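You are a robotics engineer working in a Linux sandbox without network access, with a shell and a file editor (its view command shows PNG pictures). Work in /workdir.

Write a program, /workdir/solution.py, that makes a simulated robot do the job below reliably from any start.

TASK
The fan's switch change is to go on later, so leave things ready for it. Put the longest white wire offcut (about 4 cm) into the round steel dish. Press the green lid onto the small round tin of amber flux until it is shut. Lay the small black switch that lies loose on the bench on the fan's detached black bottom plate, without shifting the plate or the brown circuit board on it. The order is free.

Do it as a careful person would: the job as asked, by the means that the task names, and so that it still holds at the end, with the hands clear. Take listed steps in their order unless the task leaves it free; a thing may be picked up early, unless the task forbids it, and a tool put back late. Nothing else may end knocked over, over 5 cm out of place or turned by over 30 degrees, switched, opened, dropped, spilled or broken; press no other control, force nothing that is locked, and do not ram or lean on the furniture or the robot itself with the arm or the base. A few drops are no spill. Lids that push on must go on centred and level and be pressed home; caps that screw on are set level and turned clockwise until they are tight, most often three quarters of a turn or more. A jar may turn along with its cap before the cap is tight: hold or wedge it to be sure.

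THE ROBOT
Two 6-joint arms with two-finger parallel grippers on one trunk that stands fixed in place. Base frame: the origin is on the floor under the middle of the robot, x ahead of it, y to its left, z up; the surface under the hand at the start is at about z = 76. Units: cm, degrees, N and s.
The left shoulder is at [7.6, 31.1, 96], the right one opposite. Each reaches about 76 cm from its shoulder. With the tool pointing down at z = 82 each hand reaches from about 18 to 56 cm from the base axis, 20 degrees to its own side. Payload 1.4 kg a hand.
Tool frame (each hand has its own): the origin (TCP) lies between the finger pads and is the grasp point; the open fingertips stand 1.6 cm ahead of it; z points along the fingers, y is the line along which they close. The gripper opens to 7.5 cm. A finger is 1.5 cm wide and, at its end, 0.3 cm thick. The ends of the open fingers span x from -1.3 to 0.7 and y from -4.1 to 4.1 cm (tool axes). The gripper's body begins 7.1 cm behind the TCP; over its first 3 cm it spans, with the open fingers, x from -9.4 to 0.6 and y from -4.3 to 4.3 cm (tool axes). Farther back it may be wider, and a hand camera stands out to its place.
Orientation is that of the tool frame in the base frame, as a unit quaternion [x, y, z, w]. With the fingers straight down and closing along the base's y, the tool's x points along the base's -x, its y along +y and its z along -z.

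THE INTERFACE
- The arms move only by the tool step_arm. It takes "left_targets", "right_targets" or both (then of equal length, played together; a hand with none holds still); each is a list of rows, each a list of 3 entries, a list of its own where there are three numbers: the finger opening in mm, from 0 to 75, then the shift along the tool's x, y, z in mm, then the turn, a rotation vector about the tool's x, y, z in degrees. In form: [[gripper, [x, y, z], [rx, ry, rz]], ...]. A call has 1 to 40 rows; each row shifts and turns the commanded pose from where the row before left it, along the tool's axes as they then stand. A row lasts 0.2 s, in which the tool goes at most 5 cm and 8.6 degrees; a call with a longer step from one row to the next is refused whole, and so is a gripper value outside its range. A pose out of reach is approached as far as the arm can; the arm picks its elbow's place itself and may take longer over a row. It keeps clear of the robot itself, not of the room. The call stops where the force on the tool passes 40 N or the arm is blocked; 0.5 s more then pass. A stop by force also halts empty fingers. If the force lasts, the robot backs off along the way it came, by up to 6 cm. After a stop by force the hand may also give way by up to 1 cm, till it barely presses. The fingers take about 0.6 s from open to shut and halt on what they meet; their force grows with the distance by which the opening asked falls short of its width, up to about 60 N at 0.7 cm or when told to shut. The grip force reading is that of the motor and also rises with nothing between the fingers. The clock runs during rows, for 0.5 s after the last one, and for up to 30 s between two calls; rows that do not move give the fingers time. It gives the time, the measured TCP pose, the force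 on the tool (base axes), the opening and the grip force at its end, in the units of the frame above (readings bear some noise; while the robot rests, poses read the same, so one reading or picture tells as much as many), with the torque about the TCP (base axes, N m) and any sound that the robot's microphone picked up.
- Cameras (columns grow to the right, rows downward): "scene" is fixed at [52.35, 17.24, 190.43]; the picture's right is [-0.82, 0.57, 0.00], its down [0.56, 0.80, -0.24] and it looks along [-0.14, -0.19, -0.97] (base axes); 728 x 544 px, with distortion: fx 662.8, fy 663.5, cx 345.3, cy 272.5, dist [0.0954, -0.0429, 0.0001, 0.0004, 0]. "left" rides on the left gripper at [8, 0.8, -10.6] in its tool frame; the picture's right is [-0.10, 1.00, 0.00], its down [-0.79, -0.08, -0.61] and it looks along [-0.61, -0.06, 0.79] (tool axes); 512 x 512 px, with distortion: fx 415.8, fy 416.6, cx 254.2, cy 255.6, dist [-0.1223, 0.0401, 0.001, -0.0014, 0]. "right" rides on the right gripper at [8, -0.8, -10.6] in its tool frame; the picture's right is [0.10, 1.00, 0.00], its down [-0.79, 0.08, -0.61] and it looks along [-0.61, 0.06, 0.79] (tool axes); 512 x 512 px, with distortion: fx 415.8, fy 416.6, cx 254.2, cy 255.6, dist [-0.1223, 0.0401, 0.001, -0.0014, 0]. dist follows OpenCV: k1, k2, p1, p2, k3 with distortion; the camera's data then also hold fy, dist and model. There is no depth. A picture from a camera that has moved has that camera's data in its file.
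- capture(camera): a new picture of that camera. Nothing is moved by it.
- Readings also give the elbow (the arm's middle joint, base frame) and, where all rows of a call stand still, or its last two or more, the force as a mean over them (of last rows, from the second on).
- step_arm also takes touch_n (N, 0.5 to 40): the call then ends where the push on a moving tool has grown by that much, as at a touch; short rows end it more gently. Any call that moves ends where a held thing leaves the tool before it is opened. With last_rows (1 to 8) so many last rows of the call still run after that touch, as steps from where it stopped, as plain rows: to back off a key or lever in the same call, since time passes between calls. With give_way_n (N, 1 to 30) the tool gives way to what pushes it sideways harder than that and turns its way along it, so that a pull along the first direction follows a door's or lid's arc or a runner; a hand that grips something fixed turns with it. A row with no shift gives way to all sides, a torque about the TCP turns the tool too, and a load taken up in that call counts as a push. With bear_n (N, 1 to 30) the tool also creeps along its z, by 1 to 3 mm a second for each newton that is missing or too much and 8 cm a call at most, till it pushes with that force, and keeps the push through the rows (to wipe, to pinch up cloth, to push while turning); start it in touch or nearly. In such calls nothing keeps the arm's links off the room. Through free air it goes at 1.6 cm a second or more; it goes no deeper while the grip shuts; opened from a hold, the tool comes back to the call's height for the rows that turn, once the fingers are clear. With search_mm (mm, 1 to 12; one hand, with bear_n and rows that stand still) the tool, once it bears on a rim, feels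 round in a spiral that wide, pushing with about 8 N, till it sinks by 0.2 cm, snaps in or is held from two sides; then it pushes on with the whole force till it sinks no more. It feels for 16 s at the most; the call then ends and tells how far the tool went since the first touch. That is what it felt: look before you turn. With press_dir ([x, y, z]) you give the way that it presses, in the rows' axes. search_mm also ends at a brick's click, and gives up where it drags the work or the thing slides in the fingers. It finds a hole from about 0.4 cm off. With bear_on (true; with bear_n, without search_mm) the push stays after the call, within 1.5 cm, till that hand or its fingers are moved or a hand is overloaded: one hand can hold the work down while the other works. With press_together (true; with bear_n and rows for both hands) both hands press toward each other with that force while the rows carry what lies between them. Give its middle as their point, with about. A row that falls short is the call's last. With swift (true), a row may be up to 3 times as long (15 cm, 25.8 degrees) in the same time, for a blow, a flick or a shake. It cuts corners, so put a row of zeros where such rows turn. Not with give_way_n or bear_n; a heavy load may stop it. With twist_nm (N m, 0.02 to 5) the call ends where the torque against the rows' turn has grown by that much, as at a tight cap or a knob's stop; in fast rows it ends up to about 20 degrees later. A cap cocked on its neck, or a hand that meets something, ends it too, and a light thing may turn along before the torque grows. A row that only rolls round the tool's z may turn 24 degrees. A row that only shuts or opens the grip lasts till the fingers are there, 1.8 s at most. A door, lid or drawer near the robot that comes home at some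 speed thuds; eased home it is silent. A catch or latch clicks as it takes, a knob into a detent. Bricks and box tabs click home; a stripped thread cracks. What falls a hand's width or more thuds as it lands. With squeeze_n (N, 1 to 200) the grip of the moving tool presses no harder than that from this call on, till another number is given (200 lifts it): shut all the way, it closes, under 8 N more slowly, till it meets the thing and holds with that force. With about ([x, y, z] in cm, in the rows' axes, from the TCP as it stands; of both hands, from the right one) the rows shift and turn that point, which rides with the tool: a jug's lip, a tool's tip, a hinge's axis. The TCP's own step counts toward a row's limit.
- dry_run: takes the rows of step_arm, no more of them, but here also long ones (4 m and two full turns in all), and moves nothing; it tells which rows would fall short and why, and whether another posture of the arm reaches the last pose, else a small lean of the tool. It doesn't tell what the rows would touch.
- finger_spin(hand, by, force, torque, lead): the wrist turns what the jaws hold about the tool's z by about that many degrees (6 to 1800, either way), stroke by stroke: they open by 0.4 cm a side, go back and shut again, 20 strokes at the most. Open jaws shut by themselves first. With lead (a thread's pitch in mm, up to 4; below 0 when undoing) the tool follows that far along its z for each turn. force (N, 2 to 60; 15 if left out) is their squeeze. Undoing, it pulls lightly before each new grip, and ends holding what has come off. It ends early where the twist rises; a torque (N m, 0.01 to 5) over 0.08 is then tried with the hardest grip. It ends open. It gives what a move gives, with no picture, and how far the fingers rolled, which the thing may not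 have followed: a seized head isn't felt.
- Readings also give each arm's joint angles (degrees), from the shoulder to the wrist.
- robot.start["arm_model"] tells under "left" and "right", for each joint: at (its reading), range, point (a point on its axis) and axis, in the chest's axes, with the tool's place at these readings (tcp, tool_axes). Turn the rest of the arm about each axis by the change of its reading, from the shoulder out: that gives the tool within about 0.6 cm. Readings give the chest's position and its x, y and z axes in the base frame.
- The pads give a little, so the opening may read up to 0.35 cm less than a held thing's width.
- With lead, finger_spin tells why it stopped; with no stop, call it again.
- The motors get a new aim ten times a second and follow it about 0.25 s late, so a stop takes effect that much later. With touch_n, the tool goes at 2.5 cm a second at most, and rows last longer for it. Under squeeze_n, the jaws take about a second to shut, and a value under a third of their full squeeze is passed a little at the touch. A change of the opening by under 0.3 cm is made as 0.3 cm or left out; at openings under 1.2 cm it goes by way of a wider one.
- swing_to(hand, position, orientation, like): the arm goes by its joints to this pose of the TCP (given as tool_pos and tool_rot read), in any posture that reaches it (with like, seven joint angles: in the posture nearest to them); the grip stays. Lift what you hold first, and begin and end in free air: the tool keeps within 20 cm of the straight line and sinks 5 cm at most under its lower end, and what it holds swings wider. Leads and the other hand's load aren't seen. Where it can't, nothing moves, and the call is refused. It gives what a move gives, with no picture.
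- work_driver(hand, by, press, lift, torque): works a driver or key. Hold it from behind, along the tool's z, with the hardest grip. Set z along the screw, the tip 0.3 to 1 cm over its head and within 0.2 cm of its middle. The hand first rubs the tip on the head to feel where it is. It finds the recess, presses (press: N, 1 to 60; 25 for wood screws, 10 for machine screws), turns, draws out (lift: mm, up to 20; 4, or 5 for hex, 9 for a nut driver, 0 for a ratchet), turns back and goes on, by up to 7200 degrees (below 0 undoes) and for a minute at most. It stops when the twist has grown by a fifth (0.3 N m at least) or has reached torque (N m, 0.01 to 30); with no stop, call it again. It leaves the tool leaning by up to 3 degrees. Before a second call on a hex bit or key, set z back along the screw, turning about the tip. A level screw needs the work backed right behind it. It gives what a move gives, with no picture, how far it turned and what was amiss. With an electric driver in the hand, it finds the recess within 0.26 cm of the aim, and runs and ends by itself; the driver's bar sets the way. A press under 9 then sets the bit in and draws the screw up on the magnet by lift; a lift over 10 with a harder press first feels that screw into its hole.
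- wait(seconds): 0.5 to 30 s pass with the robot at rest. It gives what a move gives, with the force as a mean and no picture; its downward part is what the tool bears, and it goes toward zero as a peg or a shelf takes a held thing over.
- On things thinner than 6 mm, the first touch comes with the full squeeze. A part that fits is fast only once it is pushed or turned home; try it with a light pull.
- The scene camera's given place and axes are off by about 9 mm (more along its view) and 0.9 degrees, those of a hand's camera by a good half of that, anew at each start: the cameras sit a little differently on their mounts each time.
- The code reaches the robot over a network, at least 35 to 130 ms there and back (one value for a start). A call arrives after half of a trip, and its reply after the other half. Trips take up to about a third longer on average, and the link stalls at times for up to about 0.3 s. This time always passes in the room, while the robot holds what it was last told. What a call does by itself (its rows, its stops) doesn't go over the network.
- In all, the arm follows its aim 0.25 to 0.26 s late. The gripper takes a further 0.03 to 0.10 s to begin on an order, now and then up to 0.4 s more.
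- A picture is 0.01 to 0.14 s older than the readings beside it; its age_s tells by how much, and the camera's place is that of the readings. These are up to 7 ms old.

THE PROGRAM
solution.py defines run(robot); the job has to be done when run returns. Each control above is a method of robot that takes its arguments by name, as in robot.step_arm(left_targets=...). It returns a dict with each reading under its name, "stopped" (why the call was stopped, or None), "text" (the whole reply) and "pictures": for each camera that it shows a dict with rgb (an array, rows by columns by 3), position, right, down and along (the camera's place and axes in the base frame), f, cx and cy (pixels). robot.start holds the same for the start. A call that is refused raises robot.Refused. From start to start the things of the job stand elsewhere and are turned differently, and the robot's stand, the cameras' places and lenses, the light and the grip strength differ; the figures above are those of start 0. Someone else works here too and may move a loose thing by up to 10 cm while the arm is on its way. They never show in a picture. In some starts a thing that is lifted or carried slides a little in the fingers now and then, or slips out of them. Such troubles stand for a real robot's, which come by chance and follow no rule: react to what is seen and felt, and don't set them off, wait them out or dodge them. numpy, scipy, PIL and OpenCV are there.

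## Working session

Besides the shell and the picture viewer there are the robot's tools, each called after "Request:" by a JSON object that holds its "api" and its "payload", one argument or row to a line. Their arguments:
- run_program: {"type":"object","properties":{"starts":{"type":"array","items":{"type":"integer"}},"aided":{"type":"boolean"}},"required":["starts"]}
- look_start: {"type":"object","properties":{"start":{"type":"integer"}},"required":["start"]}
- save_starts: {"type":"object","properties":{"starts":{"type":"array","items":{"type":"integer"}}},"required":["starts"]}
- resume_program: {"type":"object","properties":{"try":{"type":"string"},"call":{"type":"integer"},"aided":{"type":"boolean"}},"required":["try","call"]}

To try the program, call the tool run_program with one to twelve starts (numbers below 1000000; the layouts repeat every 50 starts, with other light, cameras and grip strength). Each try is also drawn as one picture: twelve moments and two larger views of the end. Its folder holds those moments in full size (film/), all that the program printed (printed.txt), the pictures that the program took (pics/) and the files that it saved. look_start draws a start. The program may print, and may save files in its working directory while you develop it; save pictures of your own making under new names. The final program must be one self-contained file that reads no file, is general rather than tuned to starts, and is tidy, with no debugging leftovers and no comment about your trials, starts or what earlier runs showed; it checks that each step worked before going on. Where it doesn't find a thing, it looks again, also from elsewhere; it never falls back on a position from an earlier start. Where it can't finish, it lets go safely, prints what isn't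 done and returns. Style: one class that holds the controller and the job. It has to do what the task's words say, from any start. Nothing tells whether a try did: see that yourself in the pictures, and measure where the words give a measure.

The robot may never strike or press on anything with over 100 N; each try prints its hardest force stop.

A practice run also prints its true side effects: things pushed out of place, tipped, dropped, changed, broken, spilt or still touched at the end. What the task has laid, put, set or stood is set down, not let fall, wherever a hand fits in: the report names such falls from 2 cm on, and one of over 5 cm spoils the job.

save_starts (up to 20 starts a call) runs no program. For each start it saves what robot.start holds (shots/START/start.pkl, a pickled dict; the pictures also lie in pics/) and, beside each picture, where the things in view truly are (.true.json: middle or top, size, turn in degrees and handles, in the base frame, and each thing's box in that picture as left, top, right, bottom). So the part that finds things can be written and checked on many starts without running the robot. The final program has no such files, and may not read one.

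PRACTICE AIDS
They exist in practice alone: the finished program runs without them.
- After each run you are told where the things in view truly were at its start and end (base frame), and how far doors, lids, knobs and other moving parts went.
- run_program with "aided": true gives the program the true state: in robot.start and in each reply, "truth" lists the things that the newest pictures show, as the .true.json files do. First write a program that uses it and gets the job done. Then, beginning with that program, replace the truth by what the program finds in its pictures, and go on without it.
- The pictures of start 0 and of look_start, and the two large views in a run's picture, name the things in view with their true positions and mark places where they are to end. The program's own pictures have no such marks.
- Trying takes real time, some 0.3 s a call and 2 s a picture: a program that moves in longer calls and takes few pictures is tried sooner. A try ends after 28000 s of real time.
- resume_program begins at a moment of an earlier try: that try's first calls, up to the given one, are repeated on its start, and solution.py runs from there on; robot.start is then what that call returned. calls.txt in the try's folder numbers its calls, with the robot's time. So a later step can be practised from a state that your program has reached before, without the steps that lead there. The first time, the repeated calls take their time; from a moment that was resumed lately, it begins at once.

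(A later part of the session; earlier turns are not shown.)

```bash
cd /workdir && ls && ls src && wc -l src/*.py && cp -r src src_v7 && cat build.sh
```

```text
an1.py
bars.pkl
base.py
bp.py
build.sh
dev.py
e1.py
e2.py
e3.py
ex.py
ex_.py
ex_drag.py
ex_res.py
final_candidate.py
fing.py
inj.py
inj_.py
inj_sink.py
kin.py
lg.py
low.pkl
mont.py
old_v6.py
ortho.py
pics
probe.py
res.py
runs
shots
solution.py
src
src_v1
src_v2
src_v3
src_v4
src_v5
src_v6
start0
t1.py
t10.py
t11.py
t12.py
t13.py
t14.py
t15.py
t16.py
t17.py
t18.py
t19.py
t2.py
t20.py
t21.py
t22.py
t23.py
t24.py
t25.py
t26.py
t27.py
t28.py
t29.py
t3.py
t30.py
t31.py
t32.py
t33.py
t34.py
t35.py
t36.py
t37.py
t38.out
t38.py
t39.py
t4.py
t40.py
t41.py
t42.py
t43.py
t44.py
t45.py
t46.py
t47.py
t48.py
t49.py
t5.py
t50.py
t51.py
t52.py
t53.py
t54.py
t55.py
t56.py
t57.py
t58.py
t59.py
t6.py
t60.py
t61.py
t62.py
t63.py
t64.py
t65.py
t66.py
t67.py
t7.py
t8.py
t9.py
tab.py
tr.sh
v
vo.py
arm.py
const.py
devtail.py
geo.py
head.py
job.py
vis1.py
vis2.py
vis3.py
   45 src/arm.py
   66 src/const.py
   67 src/devtail.py
  133 src/geo.py
   13 src/head.py
  729 src/job.py
   78 src/vis1.py
  230 src/vis2.py
   58 src/vis3.py
 1419 total
#!/bin/bash
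cd /workdir; cat src/{head,const,geo,vis1,vis2,vis3,arm,job}.py > solution.py
[ "$1" = dev ] && cat src/devtail.py >> solution.py
[ -n "$2" ] && cat $2 >> solution.py
python3 -c "import solution"
```

```bash
cd /workdir && cat src/head.py src/const.py src/arm.py
```

```text
"""Leave the bench ready for the fan's switch change.

The longest white wire offcut goes into the steel dish, the loose switch onto the fan's bottom plate, and the
green lid is pressed onto the flux tin. The scene camera tells roughly where things are; a hand's own camera
and the touch of the bench bring the fingers onto them. Units are cm, degrees and N, in the base frame.
"""
from contextlib import suppress
from itertools import product
from types import SimpleNamespace

import cv2
import numpy as np
from scipy.spatial.transform import Rotation

BENCH_Z = 76.0
UP = np.array([0.0, 0.0, 1.0])
MIRROR = np.array([1.0, -1.0, 1.0])
SIDES = {"left": 1.0, "right": -1.0}
HALF_TURN, FULL_TURN = np.arange(0, 180, 5), np.arange(-180, 180, 5)

# The hand, in tool axes (y from a finger's inner face): the fingertips, the outline of a finger as the
# hand's camera sees it, and points that span the bulk of a finger and of the camera's underside.
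TIP = np.array([0.0, 0.0, 1.6])
FINGER = np.array([[-3.6, 0.06, -2.1], [-0.66, -0.04, 1.45], [0.5, 0.0, 1.6],
                   [0.62, 0.21, 1.59], [0.72, 0.65, -1.25], [0.85, 1.7, -4.0]])
FINGER_BULK = np.array([[x, y, z]
                        for z, back, thick in ((1.6, -0.7, 0.3), (0.2, -1.9, 0.5), (-1.3, -3.1, 0.7), (-2.7, -4.3, 1.2),
                                               (-4.0, -5.6, 1.7), (-5.0, -6.9, 2.2), (-6.0, -8.1, 2.6),
                                               (-7.1, -9.4, 2.8))
                        for x in (back, back / 2, 0.8) for y in (0.0, thick)])
CAMERA_BULK = np.array([[x, y, -8.8] for x in (5.5, 9.0) for y in (-2.3, 0.0, 2.3)])

# The lid's profile (radius, height over its lower edge), the tin's rim, the dish and the offcut.
LID_PROFILE = np.array([[2.88, 0.0], [2.88, 0.6], [2.72, 0.8]])
RIM_RADIUS, RIM_HEIGHT = 2.67, 1.8
DISH_RADIUS, DISH_HEIGHT, DISH_FLOOR = 7.4, 4.1, 1.5
WIRE_LENGTH, WIRE_RADIUS = 3.7, 0.22
WIRE_SHAPE = np.array(list(product((-1, 1), (-1, 1), (0,)))) * [WIRE_LENGTH / 2, WIRE_RADIUS, 0.0]

# The switch (x toward the button, from where it is gripped): body, bright cover, flange and button.
# It rests on its pins, a side or its cover (roll, dip of the button, how much such a match counts),
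# with its axis SWITCH_MIDDLE over the ground.
SWITCH_PARTS = [np.array(list(product((-1.08, 0.3), (-0.49, 0.49), (-0.35, 0.44)))),
                np.array(list(product((-0.88, 0.3), (-0.5, 0.5), (0.42,)))),
                np.array(list(product((0.33, 0.43), (-0.7, 0.7), (-0.4, 0.6)))),
                np.array([[x, 0.38 * np.cos(a), 0.38 * np.sin(a)]
                          for x in (1.0, 1.7) for a in np.arange(8) * np.pi / 4])]
SWITCH_DIP, SWITCH_MIDDLE = 16.0, 0.6
SWITCH_RESTS = ((0, SWITCH_DIP, 1.0), (90, -9.0, 0.92), (-90, -9.0, 0.92), (180, -6.0, 0.88))

# The bottom plate in its own axes (z over the bench): its outline where the fan and the board leave it
# free, lines along the board and across the raised housing, the housing's corner with the three vents
# in it, and the clear patch beside them.
PLATE_OUTLINE = np.array([[x, y, 1.2] for x, y in (
    (9.8, -3.0), (9.9, 0.0), (9.65, 4.0), (9.05, 8.1), (4.5, 9.55), (0.0, 10.15),
    (-4.5, 9.6), (-9.1, 8.15), (-9.85, 4.0), (-10.15, 0.0), (-9.7, -4.0), (-8.7, -7.0))])
BOARD_LINE = np.array([[2.0, -4.2, 4.2], [-4.0, -9.0, 4.2]])
HOUSING_LINE = np.array([[-3.5, -3.0, 3.7], [-3.5, 6.0, 3.7]])
HOUSING_CORNER = np.array([[-3.0, 7.6, 4.0], [-7.4, 7.6, 4.0], [-7.4, 2.5, 4.0]])
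VENTS = [np.array([[x, y + side, 4.0] for x, side in ((-6.4, -0.16), (-6.4, 0.16), (-7.15, 0.16),
                                                      (-7.15, -0.16), (-6.4, -0.16))])
         for y in (6.1, 5.41, 4.72)]
CLEAR_PATCH = np.array([-3.5, 4.6, 4.0])

# Where to look for small things, large things and fallen things (middle, half sizes), and what the hands keep
# clear of: the robot's front, and the torch and the sockets (how far to the plate's right they begin, how high).
NEAR_AREA = (np.array([39.0, 0.0]), np.array([20.0, 40.0]))
FAR_AREA = (np.array([50.0, 0.0]), np.array([22.0, 36.0]))
WHOLE_AREA = (np.array([45.0, 0.0]), np.array([26.0, 35.0]))
ROBOT_FRONT, ROBOT_TOP = 16.5, 88.0
CLUTTER = ((20.5, 5.0), (33.0, 11.5))

BENCH_MIDDLE = np.array([34.0, 0.0, BENCH_Z])
PARK = np.array([25.0, 48.0, 98.4])
TRAVEL_Z = BENCH_Z + 13.0
SQUEEZE = 15.0
PRESS_FORCE, PRESS_DEPTH = 33.0, 3.0
MOST_EFFORT, MOST_SINK = 15.0, 2.6
TRIES = 8


# What an arm can reach

def arm_pose(model, joints):
    """Fingertip positions, tool axes and Jacobians (chest's axes) for rows of joint angles in degrees."""
    rotation, shift = np.tile(np.eye(3), (len(joints), 1, 1)), np.zeros((len(joints), 3))
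    hinges = []
    for axis, point, angle in zip(model["axis"], model["point"], np.radians(joints - model["at"]).T):
        axis, point = rotation @ axis, rotation @ point + shift
        hinge = turn(axis * angle[:, None])
        rotation, shift = hinge @ rotation, point + np.einsum("nij,nj->ni", hinge, shift - point)
        hinges.append((axis, point))
    axes = rotation @ np.transpose(model["tool_axes"])
    tips = rotation @ model["tcp"] + shift + axes @ TIP
    columns = [np.hstack([np.cross(axis, tips - point), 20 * axis]) for axis, point in hinges]
    return tips, axes, np.stack(columns, axis=-1)


def arm_strain(model, tip, axes):
    """How near its limits the arm is with the fingertips at `tip` (chest's axes), for rows of tool axes.

    0 is at ease; out of reach is infinite.
    """
    shoulder, wrist = np.array(model["point"])[[0, 4]]
    joints = np.tile(np.array(model["at"], float), (len(axes), 1))
    joints[:, 0] += model["axis"][0][2] * wrap(heading(tip - shoulder) - heading(wrist - shoulder))
    joints[:, -1] = 0.0
    low, high = np.transpose(model["range"])
    for _ in range(25):
        tips, now, jacobian = arm_pose(model, joints)
        error = np.hstack([tip - tips, 20 * turn_between(now, axes)])[..., None]
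        across = np.swapaxes(jacobian, 1, 2)
        step = np.degrees(np.linalg.solve(across @ jacobian + np.eye(7), across @ error)[..., 0])
        joints = np.clip(joints + step / np.maximum(np.abs(step).max(axis=1, keepdims=True) / 25, 1), low, high)
    room = np.minimum(joints - low, high - joints)
    room[:, 3] = (room[:, 3] - 12) / 2
    room = room[:, high > low].min(axis=1)
    return np.where((np.abs(error).max(axis=(1, 2)) < 0.1) & (room > 2), (np.maximum(20 - room, 0) / 10) ** 2, np.inf)


def hand_points(tip, axes, opening):
    """Points that span the hand's bulk, for rows of tool axes."""
    finger = FINGER_BULK + [0, opening / 2, 0]
    return tip + (np.vstack([finger, finger * MIRROR, CAMERA_BULK]) - TIP) @ np.swapaxes(axes, -1, -2)
```

```bash
cd /workdir && sed -n 1,420p src/job.py
```

```text
def combinations(*angles):
    return [grid.ravel() for grid in np.meshgrid(*angles)]


def yaw_of(axes):
    return heading(axes[:, 1]) - 90.0


def pitch_of(axes):
    return float(np.degrees(np.arcsin(-axes[2, 0])))


def slant(axes):
    """The way back along the fingers that rises by one."""
    return axes[:, 2] / axes[2, 2]


def gap(a, b):
    """The level distance between places."""
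    return np.linalg.norm((a - b)[..., :2], axis=-1)


class Setback(Exception):
    """A step didn't go as it should; the job looks again and has another try."""


class OutOfReach(Setback):
    """This hand has no safe way to the place."""


class Job:
    """Drives the two arms, and does the job with them. Poses are those of the fingertips."""

    def __init__(self, robot):
        self.robot = robot
        self.reading = dict(robot.start)
        self.chest = np.array(robot.start["chest position"])
        self.models = robot.start["arm_model"]
        self.sinks = {hand: 0.0 for hand in SIDES}
        self.aim = {hand: self.pose(hand) for hand in SIDES}
        self.opening = {hand: self.width(hand) for hand in SIDES}
        self.mounts = {hand: self.calibrate(hand, robot.start["pictures"][hand]) for hand in SIDES}
        self.parked = set()
        self.things = {}
        self.last_survey = None
        self.plate_places = []
        self.strays = {}
        self.offsets = {}
        self.misses = {name: [] for name in KINDS}
        self.fetched_from = {name: [] for name in KINDS}
        self.shortfalls = {hand: [] for hand in SIDES}
        self.load = None
        self.done = set()
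        self.open_tin = None
        self.covered = False
        self.snapped = False

    # The job

    def run(self):
        steps = {"wire": (self.stow_wire, "the white wire offcut is not in the dish"),
                 "switch": (self.lay_switch, "the switch is not on the bottom plate"),
                 "lid": (self.shut_tin, "the flux tin is not shut")}
        faults = {}
        for name in list(steps) * TRIES:
            if name not in self.done:
                step, fault = steps[name]
                try:
                    self.tidy_up()
                    self.survey()
                    step()
                    self.done.add(name)
                except (Setback, self.robot.Refused) as setback:
                    faults[name] = f"{fault} ({setback})"
        self.tidy_up()
        self.survey()
        undone = [fault for name, fault in faults.items() if name not in self.done]
        if self.plate_places and gap(self.plate_places[0], self.plate_places[-1]) > 0.7:
            undone.append("the bottom plate hasn't stayed in its place")
        print("Not done: " + "; ".join(undone) if undone else "Done.")

    def stow_wire(self):
        hand = self.carrier("dish")
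        if self.lies_on("wire", "dish"):
            return
        self.fetch(hand, "wire", self.wire_grips)
        axes = self.drop_axes(hand, "dish")
        self.bring(hand, "dish", axes, -3.0, 6.5)
        self.sight("dish", self.look(hand), 5.0)
        self.set_down(hand, self.goal("dish") - along(yaw_of(axes)), axes)
        self.confirm(hand, "wire", "dish")

    def lay_switch(self):
        hand = self.carrier("plate")
        if self.lies_on("switch", "plate"):
            return
        self.fetch(hand, "switch", self.switch_grips)
        axes = self.drop_axes(hand, "plate")
        self.bring(hand, "plate", axes, -3.0, 7.4)
        self.sight("plate", self.look(hand), 5.0)
        self.set_down(hand, self.goal("plate"), axes)
        self.confirm(hand, "switch", "plate")

    def shut_tin(self):
        if self.snapped:
            return
        self.need("lid")
        lid = self.things["lid"].position
        self.covered = self.open_tin is not None and gap(lid, self.open_tin) < 4.5
        if self.covered:
            self.things["tin"] = sighting(self.open_tin)
            self.relay(self.nearer_hand(lid), "lid", self.lid_grips)
            raise Setback("the lid sat askew on the tin")
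        self.need("tin")
        self.open_tin = self.things["tin"].position
        hand = min(SIDES, key=lambda side: gap(self.shoulder(side), self.open_tin) / 4
                   + min(self.seating_grips(side, self.things["lid"])[1].min(), MOST_EFFORT))
        self.fetch(hand, "lid", self.seating_grips, self.lid_grips)
        self.seat_lid(hand)
        for _ in range(2):
            self.press_lid(hand)
            if self.snapped:
                return
        raise Setback("the lid didn't snap home")

    def confirm(self, hand, name, holder):
        """See from close by that a thing lies in the dish, or on the plate."""
        axes = self.aim[hand][1]
        for back, height in ((2.0, 4.5), (0.5, 7.0), (3.5, 6.0)):
            self.go(hand, self.goal(holder) + height * UP - back * along(yaw_of(axes)), axes)
            view = self.look(hand)
            seen = KINDS[holder].spot(view, self.things[holder], 5.0)
            if seen:
                self.things[holder] = seen
                match, half = (match_wire, 4.2) if name == "wire" else (match_switch, 1.8)
                if match(view, self.goal(holder), half).score > 0.34:
                    return
        raise Setback(f"the {name} wasn't seen where it belongs")

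    def lies_on(self, name, holder):
        """Whether the scene camera has seen a thing arrive in the dish, or on the plate."""
        return name in self.strays and self.clearance(holder, self.strays[name]) < -0.6

    def tidy_up(self):
        """Put back whatever is held, and take both hands clear of the bench."""
        for attempt in range(4):
            try:
                if self.load and self.holding():
                    hand, (place, axes) = self.load.hand, self.load.home
                    if attempt:
                        place = self.clear_spot()
                        axes = tool_axes(self.bearing(hand, place), 8.0)
                    self.set_down(hand, place, axes)
                self.load = None
                for hand in SIDES:
                    self.park(hand)
                return
            except (Setback, self.robot.Refused):
                continue

    # Finding things

    def survey(self):
        """Find things in the scene camera, the large ones first, so that their parts aren't taken for small ones."""
        view = make_view(self.robot.capture(camera="scene")["pictures"]["scene"])
        self.things = {}
        for name, body in KINDS.items():
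            if name == "lid" or name not in self.done:
                found = [seen for seen in body.find(view, *body.area)
                         if all(self.clearance(other, seen.position) > 0.0 for other in self.things)]
                if found:
                    self.things[name] = max(found, key=lambda seen: self.promise(name, seen))
        if "plate" in self.things:
            self.plate_places.append(self.things["plate"].position)
        if self.last_survey:
            self.follow_strays(view, *self.last_survey)
        self.last_survey = view, {name: thing.position for name, thing in self.things.items()}

    def follow_strays(self, view, earlier, places):
        """A small thing that has left its place lies where else the picture has changed, on whatever ground.

        The circuit board is left out, as its lamps change by themselves.
        """
        changes = [seen.position for seen in find_changes(view, earlier, *WHOLE_AREA)]
        explained = [places[name] for name in ("lid", "tin", "wire", "switch") if name in places]
        if "plate" in self.things:
            explained += list(placed(BOARD_LINE, np.r_[self.things["plate"].position, self.things["plate"].yaw]))
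        fresh = [change for change in changes if all(gap(change, place) > 4.0 for place in explained)]
        for name in {"wire", "switch"} - self.done:
            if fresh and name in places and any(gap(change, places[name]) < 3.0 for change in changes):
                self.strays[name] = fresh[0]
            if name in self.strays and self.looks_in_vain(name, self.strays[name]) >= 2:
                del self.strays[name]
            if name in self.strays:
                self.things[name] = sighting(self.strays[name])
                self.things[name].certain = True

    def promise(self, name, seen):
        """A find counts for less where a hand has looked in vain, and toward the borders of the search."""
        middle, half = KINDS[name].area
        outlying = np.linalg.norm(np.maximum(np.abs(seen.position[:2] - middle) - 0.75 * half, 0))
        return seen.score * 0.4 ** self.looks_in_vain(name, seen.position) * np.exp(-outlying / 6)

    def looks_in_vain(self, name, place):
        return sum(gap(missed, place) < 4.0 for missed in self.misses[name])

    def need(self, name):
        if name not in self.things or len(self.misses[name]) >= 3:
            self.search(name)

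    def search(self, name):
        """Look for a thing with the hand cameras, all over the bench."""
        self.misses[name] = []
        self.things.pop(name, None)
        for hand, side in SIDES.items():
            for x, y in ((30, 24), (30, 8), (46, 8), (46, 24)):
                near = sighting((x, side * y))
                axes = tool_axes(self.bearing(hand, near.position), 10.0)
                self.travel(hand, np.array([x + 3.0, side * y, TRAVEL_Z]), axes)
                seen = KINDS[name].spot(self.look(hand), near, 12.0)
                if seen:
                    self.things[name] = seen
                    self.park(hand)
                    return
            self.park(hand)
        raise Setback(f"the {name} wasn't found")

    def sight(self, name, view, half):
        """Spot a thing in a hand's view, within `half` of its last place."""
        near = self.things[name]
        seen = KINDS[name].spot(view, near, half)
        if seen is None or gap(seen.position, near.position) > half:
            if not near.tracked:
                self.misses[name].append(near.position)
            raise Setback(f"the {name} isn't where it was")
        seen.tracked = True
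        self.things[name] = seen
        return seen

    def visit(self, hand, name):
        """Look at a thing from above, and shift all that the scene camera found into line with this hand.

        A second look is wider and from farther off. A stray may lie among clutter, so the first look for it is
        narrowed by the shift that the last visit needed.
        """
        place, stray = self.things[name].position, self.things[name].certain
        roll, pitch = combinations((0, -30, 30), (0, 10, 20, 30))
        axes = tool_axes(self.bearing(hand, place) + roll, pitch)
        first = not self.looks_in_vain(name, place)
        back, half, shift = 1.0 if first else 4.0, 7.0 if first or stray else 9.5, np.zeros(3)
        if first and stray and hand in self.offsets:
            half, shift = 3.0, self.offsets[hand]
        try:
            axes = self.choose(hand, name, place + 9.0 * UP, axes, pitch / 20 + np.abs(roll) / 30)
            self.travel(hand, place + (8.0 + back) * slant(axes) - back * along(yaw_of(axes)), axes)
        except Setback:
            self.misses[name].append(place)
            raise
        seen = self.sight(name, moved_view(self.look(hand), -shift), half)
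        self.offsets[hand] = shift + (seen.position - place) * [1, 1, 0]
        for thing in self.things.values():
            thing.position = thing.position + (shift if thing is seen else self.offsets[hand])

    def goal(self, name):
        """The point of a thing on which the job lays another."""
        thing = self.things[name]
        if name == "plate":
            return placed(CLEAR_PATCH, np.r_[thing.position, thing.yaw])
        return thing.position + (DISH_FLOOR if name == "dish" else RIM_HEIGHT) * UP

    # Choosing hands and grips

    def shoulder(self, hand):
        return self.chest + self.models[hand]["point"][0]

    def bearing(self, hand, place):
        return heading(place - self.shoulder(hand))

    def nearer_hand(self, place):
        return min(SIDES, key=lambda hand: gap(self.shoulder(hand), place))

    def carrier(self, holder):
        self.need(holder)
        return self.nearer_hand(self.goal(holder))

    def clearance(self, name, points):
        """The level distance of points from a thing's outline; below 0 within it."""
        thing, body = self.things[name], KINDS[name]
        local = (points - thing.position) @ turn(np.radians(thing.yaw) * UP)
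        return np.linalg.norm(local[..., :2], ord=body.norm, axis=-1) - body.radius

    def overlap(self, points, targets):
        """How far any of these points (rows of them) come into the robot, other things or a hollow target's wall.

        At the tin the hand needs more room over the robot, as it presses by aiming deeper.
        """
        x, y, z = np.moveaxis(points, -1, 0)
        depths = [np.zeros_like(z), np.minimum(ROBOT_FRONT - x, ROBOT_TOP + PRESS_DEPTH * (targets == ("tin",)) - z)]
        if "plate" in self.things:
            depths += [np.minimum(self.things["plate"].position[1] - offset - y, BENCH_Z + height - z)
                       for offset, height in CLUTTER]
        for name in self.things:
            body, inside = KINDS[name], -self.clearance(name, points)
            if name in targets:
                inside = np.minimum(inside, body.radius - inside - body.hollow if body.hollow else -np.inf)
            depths.append(body.care * np.minimum(inside + 1.2, BENCH_Z + body.height + 0.8 - z))
        return np.max(depths, axis=(0, -1))

    def strain(self, hand, tip, axes):
        return arm_strain(self.models[hand], tip - self.chest, axes)

    def effort(self, hand, name, tip, axes, opening=None, spare=0.0):
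        """For rows of tool axes: how hard it is to come down to a thing with the fingertips at `tip`.

        The arm has to have some reach to `spare`. Poses like those of which it has fallen short count as harder.
        """
        above = tip + 5.0 * UP + spare * along(self.bearing(hand, tip))
        strain = np.maximum(self.strain(hand, tip, axes), self.strain(hand, above, axes))
        for missed_tip, missed_axes in self.shortfalls[hand]:
            apart = np.degrees(np.linalg.norm(turn_between(missed_axes, axes), axis=-1))
            strain += 5.0 * np.exp(-(apart / 15.0) ** 2 - (np.linalg.norm(missed_tip - tip) / 10.0) ** 2)
        targets = ("lid", "tin") if name == "lid" and self.covered else (name,)
        return strain + 6.0 * self.overlap(hand_points(tip, axes, opening or KINDS[name].opening), targets)

    def choose(self, hand, name, tip, axes, cost, opening=None):
        cost = cost + self.effort(hand, name, tip, axes, opening)
        if cost.min() > MOST_EFFORT:
            raise OutOfReach(f"the {hand} hand has no safe way to the {name}")
        return axes[cost.argmin()]

    def wire_grips(self, hand, wire):
        """Fingers across the wire; it turns into line as they shut."""
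        flip, skew, pitch, lean = combinations((0, 180), (0, -12, 12, -25, 25), (-15, -8, 0, 8, 15, 22, 30), (0, -8, 8))
        cost = (skew / 15) ** 2 + ((pitch - 5) / 20) ** 2 + (lean / 6) ** 2
        return tool_axes(wire.yaw + flip + skew, pitch, lean), cost

    def switch_grips(self, hand, switch):
        """Fingers on the switch's flange, pitched so that it won't come down on the plate button first."""
        flip, skew, pitch, lean = combinations((0, 180), (0, -10, 10), (-15, -8, 0, 8, 15, 22, 30), (0, -8, 8))
        pitch_change = pitch_of(self.drop_axes(self.carrier("plate"), "plate")) - pitch
        dip = SWITCH_DIP + np.where(flip, pitch_change, -pitch_change)
        cost = (np.maximum(dip - 20, 0) / 6) ** 2 + (np.minimum(dip, 0) / 12) ** 2
        cost += (skew / 8) ** 2 + ((pitch - 12) / 20) ** 2 + (lean / 6) ** 2
        return tool_axes(switch.yaw + flip + skew, pitch, lean), cost

    def lid_grips(self, hand, lid):
        roll, pitch = combinations(np.arange(-105, 106, 15), np.arange(0, 31, 5))
        return tool_axes(self.bearing(hand, lid.position) + roll, pitch), (roll / 70) ** 2 + (pitch / 17) ** 2

    def seating_grips(self, hand, lid):
        """Grips on the lid that the arm can repeat over the tin, so that the lid arrives there level."""
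        axes, cost = self.lid_grips(hand, lid)
        rim = self.goal("tin")
        at_tin = self.effort(hand, "tin", rim, self.swing(hand, lid.position, rim) @ axes, spare=3.0)
        return axes, cost + at_tin + self.effort(hand, "lid", lid.position, axes) / 2

    def swing(self, hand, start, end):
        """The turn of the whole arm about its shoulder from one place to another."""
        return turn(np.radians(self.bearing(hand, end) - self.bearing(hand, start)) * UP)

    def drop_axes(self, hand, holder):
        """How to hold the hand over the dish or the plate, whose place is known only roughly as yet."""
        place = self.goal(holder)
        bearing = self.bearing(hand, place)
        roll, pitch = combinations((0, -20, 20), np.arange(0, 41, 4))
        axes, cost = tool_axes(bearing + roll, pitch), (roll / 20) ** 2 + ((pitch - 10) / 25) ** 2
        for doubt in (1.5, 0.0):
            with suppress(OutOfReach):
                return self.choose(hand, holder, place + doubt * along(bearing), axes, cost)
        return self.choose(hand, holder, place - 1.5 * along(bearing), axes, cost)

    def clear_spot(self):
        """A clear place on the bench between the two arms."""
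        return self.clearest(np.column_stack(combinations(np.arange(29.0, 42.0), np.arange(-12.0, 13.0), [BENCH_Z])))

    def clearest(self, places):
        """The place that leaves most room to the robot and to other things, and lies nearest the bench's middle."""
        crowding = [1.5 * (ROBOT_FRONT + 11.0 - places[:, 0])]
        crowding += [7.0 - self.clearance(name, places) for name in self.things]
        return places[np.argmin(gap(places, BENCH_MIDDLE) + 5.0 * np.maximum(crowding, 0.0).sum(axis=0))]

    # Picking and placing

    def fetch(self, hand, name, grips, relay_grips=None):
        """Take a thing in this hand. If it can't get at it, the other hand first lays it between the two.

        From a place where two tries have come to nothing, it is first dragged away.
        """
        self.need(name)
        place = self.things[name].position
        self.fetched_from[name].append(place)
        if sum(gap(place, earlier) < 2.0 for earlier in self.fetched_from[name]) in (3, 5):
            self.drag(self.nearer_hand(place), name)
        try:
            self.pick(hand, name, grips)
        except OutOfReach:
            self.park(hand)
            self.relay(next(side for side in SIDES if side != hand), name, relay_grips or grips)
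            self.pick(hand, name, grips)

    def relay(self, hand, name, grips):
        self.pick(hand, name, grips)
        place, axes = self.clear_spot(), turn(-self.load.tilt) @ self.load.home[1]
        self.set_down(hand, place, turn(np.radians(self.bearing(hand, place) - yaw_of(axes)) * UP) @ axes)
        self.things[name] = sighting(place)
        self.park(hand)

    def drag(self, hand, name):
        """Draw a thing some way toward clearer bench, under the shut fingertips."""
        self.visit(hand, name)
        thing, top = self.things[name], KINDS[name].height * UP
        axes, cost = self.lid_grips(hand, thing)
        self.opening[hand] = 2.0
        axes = self.choose(hand, name, thing.position + top, axes, cost, self.opening[hand])
        for rise in (6.0, 2.5):
            self.go(hand, thing.position + top + rise * slant(axes), axes)
            thing = self.sight(name, self.look(hand), 2.5)
        self.grip(hand, 0.0, SQUEEZE)
```

```bash
cd /workdir && sed -n 420,729p src/job.py
```

```text
        self.grip(hand, 0.0, SQUEEZE)
        self.go(hand, thing.position + top + 1.2 * UP, axes)
        if not self.lower(hand, thing.position + top, MOST_SINK):
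            raise Setback(f"the {name} wasn't felt under the fingertips")
        del self.things[name]
        way = self.clearest(thing.position + 6.5 * np.array([along(yaw) for yaw in FULL_TURN])) - thing.position
        self.go(hand, self.aim[hand][0] + way, axes, pace=0.4)
        self.nudge(hand, 4.0 * UP)
        self.things[name] = sighting(thing.position + way / 2)
        self.travel(hand, self.things[name].position + 9.0 * slant(axes), axes)
        self.things[name] = sighting(self.sight(name, self.look(hand), 5.0).position)
        self.park(hand)

    def pick(self, hand, name, grips):
        """Come down on a thing, looking again on the way, and lift it.

        The touch of the bench tells by how much the hand is lower than it reads, which corrects the last look.
        """
        self.visit(hand, name)
        body, thing = KINDS[name], self.things[name]
        level, (axes, cost) = turn(thing.tilt), grips(hand, thing)
        axes = level.T @ self.choose(hand, name, thing.position, level @ axes, cost)
        self.opening[hand] = body.opening
        tilts, rises = [], (6.0, 2.1, 0.0)
        for _ in range(3):
            places = []
            for rise in rises:
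                self.go(hand, thing.position + (body.height + 0.9) * UP + rise * slant(axes), level @ axes)
                view = self.look(hand)
                thing = self.sight(name, view, 2.5 if tilts else 3.5)
                places.append(thing.position)
                if gap(places[0], places[-1]) > 2.5:
                    raise Setback(f"the {name} isn't where the grip was planned for")
                tilts.append(thing.tilt)
                level = turn(np.mean(tilts, axis=0))
            touched = self.lower(hand, thing.position, 0.0 if name == "lid" and self.covered else MOST_SINK)
            sink = hand_points(*self.pose(hand), body.opening)[:, 2].min() - BENCH_Z if touched else 0.0
            self.allow_for(hand, sink)
            thing = self.sight(name, moved_view(view, -sink * UP), 2.5 + abs(sink))
            if gap(thing.position, self.pose(hand)[0]) < 0.55:
                break
            self.nudge(hand, 4.0 * UP)
            rises = (3.6, 0.0)
        else:
            raise Setback(f"the fingers didn't come down round the {name}")
        if touched:
            self.nudge(hand, 0.6 * UP)
        tip, now = self.pose(hand)
        self.grip(hand, body.width + 1.0)
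        self.grip(hand, 0.0, SQUEEZE)
        self.load = SimpleNamespace(hand=hand, name=name, home=(tip, self.aim[hand][1]), tilt=np.mean(tilts, axis=0),
                                    foot=(thing.position - tip) @ now)
        del self.things[name]
        self.go(hand, tip + 3.0 * UP, self.aim[hand][1], pace=1.0)
        if not self.holding():
            raise Setback(f"the {name} didn't stay in the fingers")

    def holding(self):
        width = KINDS[self.load.name].width
        return max(0.15, width - 0.6) < self.width(self.load.hand) < width + 0.7

    def bring(self, hand, holder, axes, ahead, height):
        """Carry the load to where the hand can see its goal."""
        place = self.goal(holder) * [1, 1, 0] + (BENCH_Z + height) * UP
        self.carry(hand, place + ahead * along(yaw_of(axes)), axes)

    def set_down(self, hand, place, axes):
        """Lower the load till it or the fingertips rest on what is there, and let go."""
        self.carry(hand, place + 3.2 * UP, axes)
        self.settle(hand, place + 1.6 * UP, 0.4)
        if not self.lower(hand, place, MOST_SINK, steer=False):
            raise Setback(f"nothing was felt under the {self.load.name}")
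        self.release(hand)

    def release(self, hand):
        self.nudge(hand, 0.5 * UP)
        self.grip(hand, min(7.5, self.width(hand) + 1.4), 200.0)
        self.load = None
        self.nudge(hand, 4.0 * UP)

    # The lid

    def seat_lid(self, hand):
        """Set the lid on the tin, level and centred by seeing both in one picture, and let go."""
        swing = self.swing(hand, self.load.home[0], self.goal("tin"))
        self.things["tin"].tilt = swing @ self.load.tilt
        self.bring(hand, "tin", swing @ self.load.home[1], 2.0, RIM_HEIGHT + 5.0)
        tin = self.sight("tin", self.look_past_lid(hand)[0], 5.0)
        rim, upright = self.goal("tin"), turn(tin.tilt) @ UP
        for _ in range(3):
            for height in (3.6, 2.6, 1.8):
                self.settle(hand, rim + height * UP - self.pose(hand)[1] @ self.load.foot, 0.12)
                lid, rim = self.lid_over_rim(hand, rim)
                target = self.pose(hand)[0] + rim - lid[:3] + ((lid[:3] - rim) @ upright) * (upright - UP)
                askew = np.cross(normal_of(lid), upright)
                if height > 2.0 and np.linalg.norm(askew) > np.radians(4.0):
                    self.go(hand, self.aim[hand][0], turn(askew) @ self.aim[hand][1])
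            self.lower(hand, target, 1.2)
            tip = self.pose(hand)[0]
            if gap(tip, target) < 0.25 or tip[2] < target[2] - 0.4:
                break
            self.nudge(hand, 6.0 * UP)
        else:
            raise Setback("the lid didn't come down centred")
        self.things["lid"] = sighting(rim, foot=rim[2] - 0.4)
        self.release(hand)

    def look_past_lid(self, hand):
        """A view in which the held lid is masked, and the lid's pose."""
        view, (tip, axes) = self.look(hand), self.pose(hand)
        guess = np.r_[tip + axes @ self.load.foot, self.things["tin"].tilt[:2]]
        lid, found = fit_lid(view, guess, (0.5, 0.5, 0.3, 0.08, 0.08))
        if found < 0.5:
            raise Setback("the lid has slipped in the fingers")
        self.load.foot = (lid[:3] - tip) @ axes
        hide(view, lid_outline(view, lid)[0], 7)
        return view, lid

    def lid_over_rim(self, hand, rim):
        """The pose of the held lid, and the middle of the tin's rim as it shows beside the lid."""
        view, lid = self.look_past_lid(hand)
        x, found = fit_rim(view, np.r_[rim, self.things["tin"].tilt[:2]], (0.4, 0.4, 0.04, 0.002, 0.002), (8, 4, 2))
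        if found < 0.12 and lid[2] - rim[2] > 2.2:
            self.sight("tin", view, 2.5)
            return lid, self.goal("tin")
        return lid, x[:3] if found > 0.18 else rim

    def press_lid(self, hand):
        """Press on the lid's middle with shut fingertips till it snaps home.

        A lid that lies off centre tips down where it overhangs, so it is also pushed toward its high side.
        """
        lid, axes = self.sight("lid", self.look(hand), 2.5), self.aim[hand][1]
        top = lid.position + KINDS["lid"].height * UP - axes @ [0.3, 0.0, 0.0]
        uphill = np.cross(UP, lid.tilt - self.things["tin"].tilt)
        tipped = np.linalg.norm(uphill) > np.radians(5.0)
        self.nudge(hand, 2.0 * UP)
        self.grip(hand, 0.0, 2 * SQUEEZE)
        self.go(hand, top + 1.2 * UP, axes)
        self.lower(hand, top, 1.5)
        centred = self.pose(hand)[0] + (0.6 * unit(uphill) if tipped else 0.0)
        try:
            for depth in [0.0] * (4 if tipped else 0) + [0.35] * 34:
                if self.snapped or np.linalg.norm(self.force(hand)) > PRESS_FORCE:
                    break
                self.nudge(hand, 0.6 * (centred - self.pose(hand)[0]) * [1, 1, 0] - depth * UP)
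        finally:
            self.go(hand, self.pose(hand)[0], axes, pace=1.0)
            self.nudge(hand, 3.5 * UP)

    # The arms

    def pose(self, hand):
        axes = Rotation.from_quat(self.reading[hand + "_tool_rot"]).as_matrix()
        return self.reading[hand + "_tool_pos"] + axes @ TIP - self.sinks[hand] * UP, axes

    def allow_for(self, hand, sink):
        """Take the hand to be that much lower than it has seemed so far."""
        self.sinks[hand] += sink
        self.aim[hand] = self.aim[hand][0] - sink * UP, self.aim[hand][1]

    def width(self, hand):
        return self.reading[hand + "_gripper_width"]

    def force(self, hand):
        return self.reading[hand + "_wrist_force"]

    def command(self, hand, poses, **options):
        """Move the commanded pose through these poses, one a row."""
        rows, (tip, axes), before = [], self.aim[hand], self.pose(hand)
        lead, twist = tip - before[0], axes @ before[1].T
        for next_tip, next_axes in poses:
            shift = (next_tip - next_axes @ TIP - tip + axes @ TIP) @ axes
            rows.append([10.0 * self.opening[hand], (10 * shift).tolist(),
                         np.degrees(turn_between(axes, next_axes) @ axes).tolist()])
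            tip, axes = next_tip, next_axes
        reply = self.robot.step_arm(**{hand + "_targets": rows}, **options)
        self.reading.update(reply)
        self.parked.discard(hand)
        self.snapped |= "snap" in str(reply.get("heard"))
        after = self.pose(hand)
        if reply["stopped"] or gap(after[0], tip) > 7.0:
            self.aim[hand] = after
            raise Setback(reply["stopped"] or f"the {hand} arm didn't follow")
        if "as far as the arm can" in reply["text"]:
            self.aim[hand] = after[0] + lead, twist @ after[1]
            self.shortfalls[hand].append((tip, axes))
            raise Setback(f"the {hand} arm fell short")
        self.aim[hand] = tip, axes

    def go(self, hand, tip, axes, pace=2.0, heights=None):
        """An eased move in a straight line, or at the `heights` asked for along it.

        The wrist rolls the way that keeps it off its limit.
        """
        start, start_axes = self.aim[hand]
        bearings = np.array([self.bearing(hand, start), self.bearing(hand, tip)])
        yaws = bearings + wrap([yaw_of(start_axes), yaw_of(axes)] - bearings)
        roll = np.radians(yaws[1] - yaws[0]) * UP
        bend = turn_between(start_axes, turn(-roll) @ axes)
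        angle = np.degrees(np.linalg.norm(roll) + np.linalg.norm(bend))
        count = int(np.ceil(max(np.linalg.norm(tip - start) / pace, angle / 5.5, 1)))
        shares = np.arange(1, count + 1) / count
        shares -= 0.4 * np.sin(2 * np.pi * shares) / (2 * np.pi)
        points = start + np.outer(shares, tip - start)
        if heights:
            points[:, 2] = heights(points)
        poses = [(point, turn(share * roll) @ turn(share * bend) @ start_axes) for point, share in zip(points, shares)]
        for first in range(0, count, 40):
            self.command(hand, poses[first:first + 40])

    def nudge(self, hand, shift):
        self.go(hand, self.aim[hand][0] + shift, self.aim[hand][1], pace=1.0)

    def settle(self, hand, tip, tolerance):
        """Come down to a point by the readings, making up for the arm's sag and friction."""
        for _ in range(5):
            error = tip - self.pose(hand)[0]
            if np.linalg.norm(error[:2]) < tolerance and error[2] > -0.25 - tolerance:
                break
            self.nudge(hand, np.r_[0.9 * error[:2], min(0.0, 0.7 * error[2])])

    def lower(self, hand, tip, doubt, steer=True):
        """Creep down to a point whose height is known to within `doubt`; tells whether something stopped the hand.

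        A joint may stick for a few steps, so a short stall counts only if the push has grown with it.
        """
        heights, forces = [], []
        for _ in range(36):
            now = self.pose(hand)[0]
            if now[2] < tip[2] - doubt + 0.1:
                break
            if now[2] > self.aim[hand][0][2]:
                heights.append(now[2])
                forces.append(self.force(hand)[2])
            steps = 3 if len(forces) > 2 and forces[-1] > np.median(forces[:-2]) + 1.5 else 5
            descents = -np.diff(heights)[-steps:]
            stalled = len(descents) == steps and descents.mean() < 0.07 and descents[-1] < 0.1
            if stalled or (forces and forces[-1] - min(forces) > 7.0):
                if now[2] > tip[2] + max(doubt, 1.6):
                    raise Setback("the hand met something on its way down")
                return True
            self.nudge(hand, np.r_[steer * np.clip(0.5 * (tip - now)[:2], -0.2, 0.2), -0.25])
        return False

    def grip(self, hand, opening, squeeze=None):
        self.opening[hand] = opening
        self.command(hand, [self.aim[hand]] * (2 if opening else 4), **({"squeeze_n": squeeze} if squeeze else {}))

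    def travel(self, hand, tip, axes):
        """Take an empty hand somewhere, well over all that stands on the bench."""
        if self.aim[hand][0][2] < TRAVEL_Z:
            self.rise(hand)
        self.opening[hand] = 7.5
        self.go(hand, np.r_[tip[:2], max(tip[2], TRAVEL_Z)], axes, pace=3.0)
        if tip[2] < TRAVEL_Z:
            self.go(hand, tip, axes)

    def rise(self, hand):
        """Straight up, or slanting where the arm wouldn't reach."""
        tip, axes = self.aim[hand]
        tops = [np.r_[tip[:2], TRAVEL_Z] + out * along(self.bearing(hand, tip)) for out in (0.0, -4.0, -8.0, 4.0)]
        self.go(hand, min(tops, key=lambda top: np.isinf(self.strain(hand, top, axes[None])[0])), axes, pace=3.0)

    def carry(self, hand, tip, axes):
        """Take the load somewhere: low over the bare bench, and rising in time for what stands on it."""
        start, start_axes = self.aim[hand]
        girth = KINDS[self.load.name].radius + 2.0

        def heights(points):
            slopes = [end[2] - gap(points, end) for end in (start, tip)]
            for name in self.things:
                room = np.maximum(self.clearance(name, points) - girth, 0.0)
                slopes.append(BENCH_Z + KINDS[name].height + 2.4 - room)
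            return np.maximum(np.max(slopes, axis=0), BENCH_Z + 3.0)

        if heights(start) > start[2] + 0.5:
            self.go(hand, np.r_[start[:2], heights(start)], start_axes)
        self.go(hand, tip, axes, heights=heights)
        if self.aim[hand][0][2] > tip[2] + 0.1:
            self.go(hand, tip, axes)
        if not self.holding():
            raise Setback(f"the {self.load.name} slipped out of the fingers")

    def park(self, hand):
        """Up and out to the side, clear of the scene camera's view and of the other arm."""
        if hand not in self.parked:
            self.allow_for(hand, -self.sinks[hand])
            self.travel(hand, PARK * [1, SIDES[hand], 1], tool_axes(20.0 * SIDES[hand]))
            if np.linalg.norm(self.aim[hand][0] - self.pose(hand)[0]) > 1.5:
                self.aim[hand] = self.pose(hand)
            self.parked.add(hand)

    # The hand cameras

    def calibrate(self, hand, picture):
        """A hand camera's true place and axes in the tool frame."""
        view, (tip, axes) = make_view(picture), self.pose(hand)
        view.place, view.axes = (view.place - tip) @ axes + TIP, axes.T @ view.axes
        return fit_camera_mount(view, self.width(hand))[0]

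    def look(self, hand):
        view, (tip, axes) = make_view(self.robot.capture(camera=hand)["pictures"][hand]), self.pose(hand)
        view.place, view.axes = tip + axes @ (self.mounts[hand].place - TIP), axes @ self.mounts[hand].axes
        hide_gripper(view, tip - axes @ TIP, axes, self.width(hand))
        return view


def run(robot):
    Job(robot).run()
```

```bash
cd /workdir && cat src/devtail.py; cat tr.sh; ls runs | tail -20
```

```text
import pickle, traceback, functools, time
np.set_printoptions(precision=2, suppress=True, linewidth=250)
class _Rec:
    def __init__(s, robot):
        s.r = robot; s.start = robot.start; s.Refused = robot.Refused; s.log = [('start', {}, dict(robot.start))]; s.truth = {}; s.t = 0; s.npic = 0
        s.f = open('trace.txt', 'w')
    def p(s, *a): print('%6.1f #%d' % (s.t, len(s.log) - 1), *a, file=s.f, flush=True)
    def __getattr__(s, name):
        def call(**k):
            try: r = getattr(s.r, name)(**k)
            except s.Refused as e:
                s.p('REFUSED', name, e); raise
            s.log.append((name, k, dict(r))); s.t = r.get('time_s', s.t)
            for t in r.get('truth') or []:
                o = s.truth.get(t['name'])
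                if o and t['name'] in ('fan bottom plate', 'fan control board', 'screw dish') and (o['centre'] != t['centre'] or o['yaw'] != t['yaw']): s.p('   MOVED', t['name'], t['centre'], t['yaw'], t['tilt'])
                s.truth[t['name']] = t
            extra = [l for l in r['text'].split('\n') if name == 'step_arm' and not l.startswith(('left_', 'right_', 'time', 'chest', 'left j', 'right j'))]
            if extra: s.p('   !!', extra)
            return r
        return call
_N = {'wire': 'white wire offcut', 'lid': 'flux tin lid', 'tin': 'flux tin', 'switch': 'new power switch', 'dish': 'screw dish', 'plate': 'fan bottom plate'}
def _fmt(x):
    if isinstance(x, SimpleNamespace) and hasattr(x, 'score'): return '%s y%.0f s%.2f%s' % (x.position, x.yaw, x.score, ' t%s' % np.degrees(x.tilt[:2]) if x.tilt.any() else '')
    if isinstance(x, SimpleNamespace): return 'view'
    if isinstance(x, np.ndarray) and x.shape == (3, 3): return '<%.0f,%.0f,%.0f>' % (yaw_of(x), pitch_of(x), np.degrees(np.arcsin(x[2, 1])))
    if isinstance(x, np.ndarray) and x.size > 9 or callable(x): return '..'
    if isinstance(x, tuple): return ' '.join(_fmt(v) for v in x)
    if isinstance(x, float): return '%.2f' % x
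    return str(x)
def run(robot):
    R = _Rec(robot); notes = []; t0 = time.time()
    def wrap_(n, f):
        @functools.wraps(f)
        def g(self, *a, **k):
            try: r = f(self, *a, **k)
            except Exception as e:
                if not getattr(e, 'told', 0):
                    e.told = 1; R.p('XX', n, repr(e)); notes.append('%d:%s' % (len(R.log) - 1, str(e)[:45]))
                raise
            h = a[0] if a and isinstance(a[0], str) and a[0] in SIDES else None; x = ''
            if h: x = 'tip %s lag %.2f w %.2f F %.1f sink %.2f' % (self.pose(h)[0], (self.pose(h)[0] - self.aim[h][0])[2], self.width(h), self.force(h)[2], self.sinks[h])
            if n == 'sight' and _N[a[0]] in R.truth: t = R.truth[_N[a[0]]]; x += ' TRUE %s y%s t%s' % (t['centre'], t['yaw'], t['tilt'])
            if n in ('lid_over_rim', 'release', 'lower', 'press_lid') and 'flux tin lid' in R.truth and 'flux tin' in R.truth and gap(np.array(R.truth['flux tin lid']['centre']), np.array(R.truth['flux tin']['centre'])) < 4:
                x += ' TRUE lid-tin %s t%s' % (np.subtract(R.truth['flux tin lid']['centre'], R.truth['flux tin']['centre']), R.truth['flux tin lid']['tilt'])
            if n == 'lid_over_rim': x += ' askew %.1f' % np.degrees(np.linalg.norm(np.cross(normal_of(r[0]), turn(self.things['tin'].tilt) @ UP)))
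            if n == 'survey': x = '; '.join('%s %s' % (k_, _fmt(v)) for k_, v in self.things.items())
            if n == 'relay': notes.append('relay')
            R.p(n, *[_fmt(v) for v in a], '->', _fmt(r), x)
            return r
        return g
    for n in ['survey', 'sight', 'choose', 'lower', 'pick', 'release', 'lid_over_rim', 'press_lid', 'seat_lid', 'confirm', 'search', 'relay', 'drag', 'carry', 'set_down', 'stow_wire', 'lay_switch', 'shut_tin', 'tidy_up']:
        if hasattr(Job, n): setattr(Job, n, wrap_(n, getattr(Job, n)))
    def spy(n):
        f = globals()[n]
        def g(*a):
            r = f(*a)
            if len(a) == 3 and a[1][2] > 77: R.p('  ', n, _fmt(r))
            return r
        globals()[n] = g
    spy('match_wire'); spy('match_switch')
    try: Job(R).run()
    except Exception: traceback.print_exc(file=R.f); print('CRASH', traceback.format_exc()[-300:])
    finally:
        print(notes, 't', R.t, 'calls', len(R.log), 'real %.0f' % (time.time() - t0)); R.f.close(); pickle.dump(R.log, open('log.pkl', 'wb'))
#!/bin/bash
# tr.sh RUN from to [regex]
awk -v a=$2 -v b=$3 '{split($2,x,"#"); if (x[2]>=a && x[2]<=b) print}' runs/$1/trace.txt | grep -E "${4:-.}" | grep -v tidy_up | sed -E 's/^ *[0-9.]+ //; s/ -> None//; s/  +/ /g; s/\[ /[/g; s/ \]/]/g; s/\.\. \.\. //; /^#[0-9]+ choose/s/ tip.*//' | cut -c1-${5:-220}
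028_start48
028_start49
029_start42
036_start19
036_start195
036_start32
036_start42
036_start45
036_start92
037_start112
037_start32
037_start42
037_start92
038_start0
038_start112
038_start19
038_start45
039_start112
039_start157
039_start19
```

```bash
cd /workdir && grep -nE "XX|lower|pick|seat_lid|press_lid|relay" runs/039_start157/trace.txt | cut -c1-230 | tail -30
```

```text
9:  20.6 #15 lower left [35.62 14.66 76.  ] 2.60 -> True tip [36.06 14.63 78.05] lag 1.50 w 2.04 F 9.4 sink 0.00
13:  32.1 #29 lower left [35.56 15.82 76.  ] 2.60 -> True tip [35.52 15.87 76.15] lag 1.10 w 2.04 F 6.8 sink 1.90
15:  37.4 #33 pick left wire .. -> None tip [35.36 16.08 78.74] lag -0.46 w 0.34 F -2.2 sink 1.92
20:  50.5 #46 lower left [55.06 22.23 77.5 ] 2.60 -> True tip [55.16 22.29 78.33] lag 1.59 w 0.34 F 5.9 sink 1.92
35:  83.7 #68 lower right [ 43.13 -22.62  76.  ] 2.60 -> True tip [ 43.35 -22.65  78.24] lag 1.09 w 3.24 F 5.0 sink 0.00
36:  83.7 #68 XX sight Setback("the switch isn't where it was")
45: 108.8 #86 lower left [ 24.17 -15.25  78.35] 2.60 -> True tip [ 24.24 -15.26  80.14] lag 1.51 w 7.49 F 1.0 sink 0.00
47: 117.7 #90 XX pick Setback("the lid didn't stay in the fingers")
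57: 147.8 #108 lower right [ 44.08 -22.32  76.  ] 2.60 -> True tip [ 44.16 -22.35  78.26] lag 1.36 w 3.24 F 6.7 sink 0.00
61: 164.5 #127 lower right [ 43.36 -24.7   76.  ] 2.60 -> True tip [ 43.41 -24.71  76.3 ] lag 1.40 w 3.24 F 6.9 sink 1.94
63: 170.4 #131 pick right switch .. -> None tip [ 42.95 -24.58  78.95] lag -0.41 w 1.32 F -1.6 sink 1.91
68: 183.8 #144 lower right [55.69 -7.64 80.  ] 2.60 -> True tip [55.87 -7.51 80.7 ] lag 1.51 w 1.32 F 4.1 sink 1.91
82: 214.8 #169 lower left [ 24.18 -15.29  78.41] 2.60 -> True tip [ 24.26 -15.54  80.5 ] lag 2.38 w 7.49 F 2.2 sink 0.00
84: 224.1 #173 XX pick Setback("the lid didn't stay in the fingers")
92: 250.0 #194 lower right [ 25.1  -12.11  78.45] 2.60 -> True tip [ 25.13 -12.09  78.59] lag 1.19 w 0.00 F 8.4 sink 0.00
101: 286.0 #224 lower left [ 27.14 -11.86  78.23] 2.60 -> True tip [ 27.14 -11.85  78.44] lag 1.66 w 7.49 F 5.4 sink 0.00
103: 292.4 #228 pick left lid .. -> None tip [ 26.94 -11.46  78.58] lag -0.70 w 5.81 F -2.2 sink 2.22
109: 310.5 #250 lower left [22.16  7.55 77.72] 1.20 -> True tip [22.17  7.59 77.93] lag 1.48 w 5.76 F 1.7 sink 2.22 TRUE lid-tin [0.1 0.  1.4] t0
111: 314.1 #253 seat_lid left -> None tip [21.89  8.03 81.62] lag 0.67 w 7.18 F -3.1 sink 2.22
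113: 330.5 #269 lower left [22.18  7.17 78.2 ] 1.50 -> True tip [22.2   7.13 78.4 ] lag 2.01 w 0.00 F 7.1 sink 2.22 TRUE lid-tin [0.  0.1 1.1] t8
115: 334.6 #273 press_lid left -> None tip [22.22  7.34 82.15] lag 0.69 w 0.00 F -2.0 sink 2.22 TRUE lid-tin [0.  0.  0.7] t0
```

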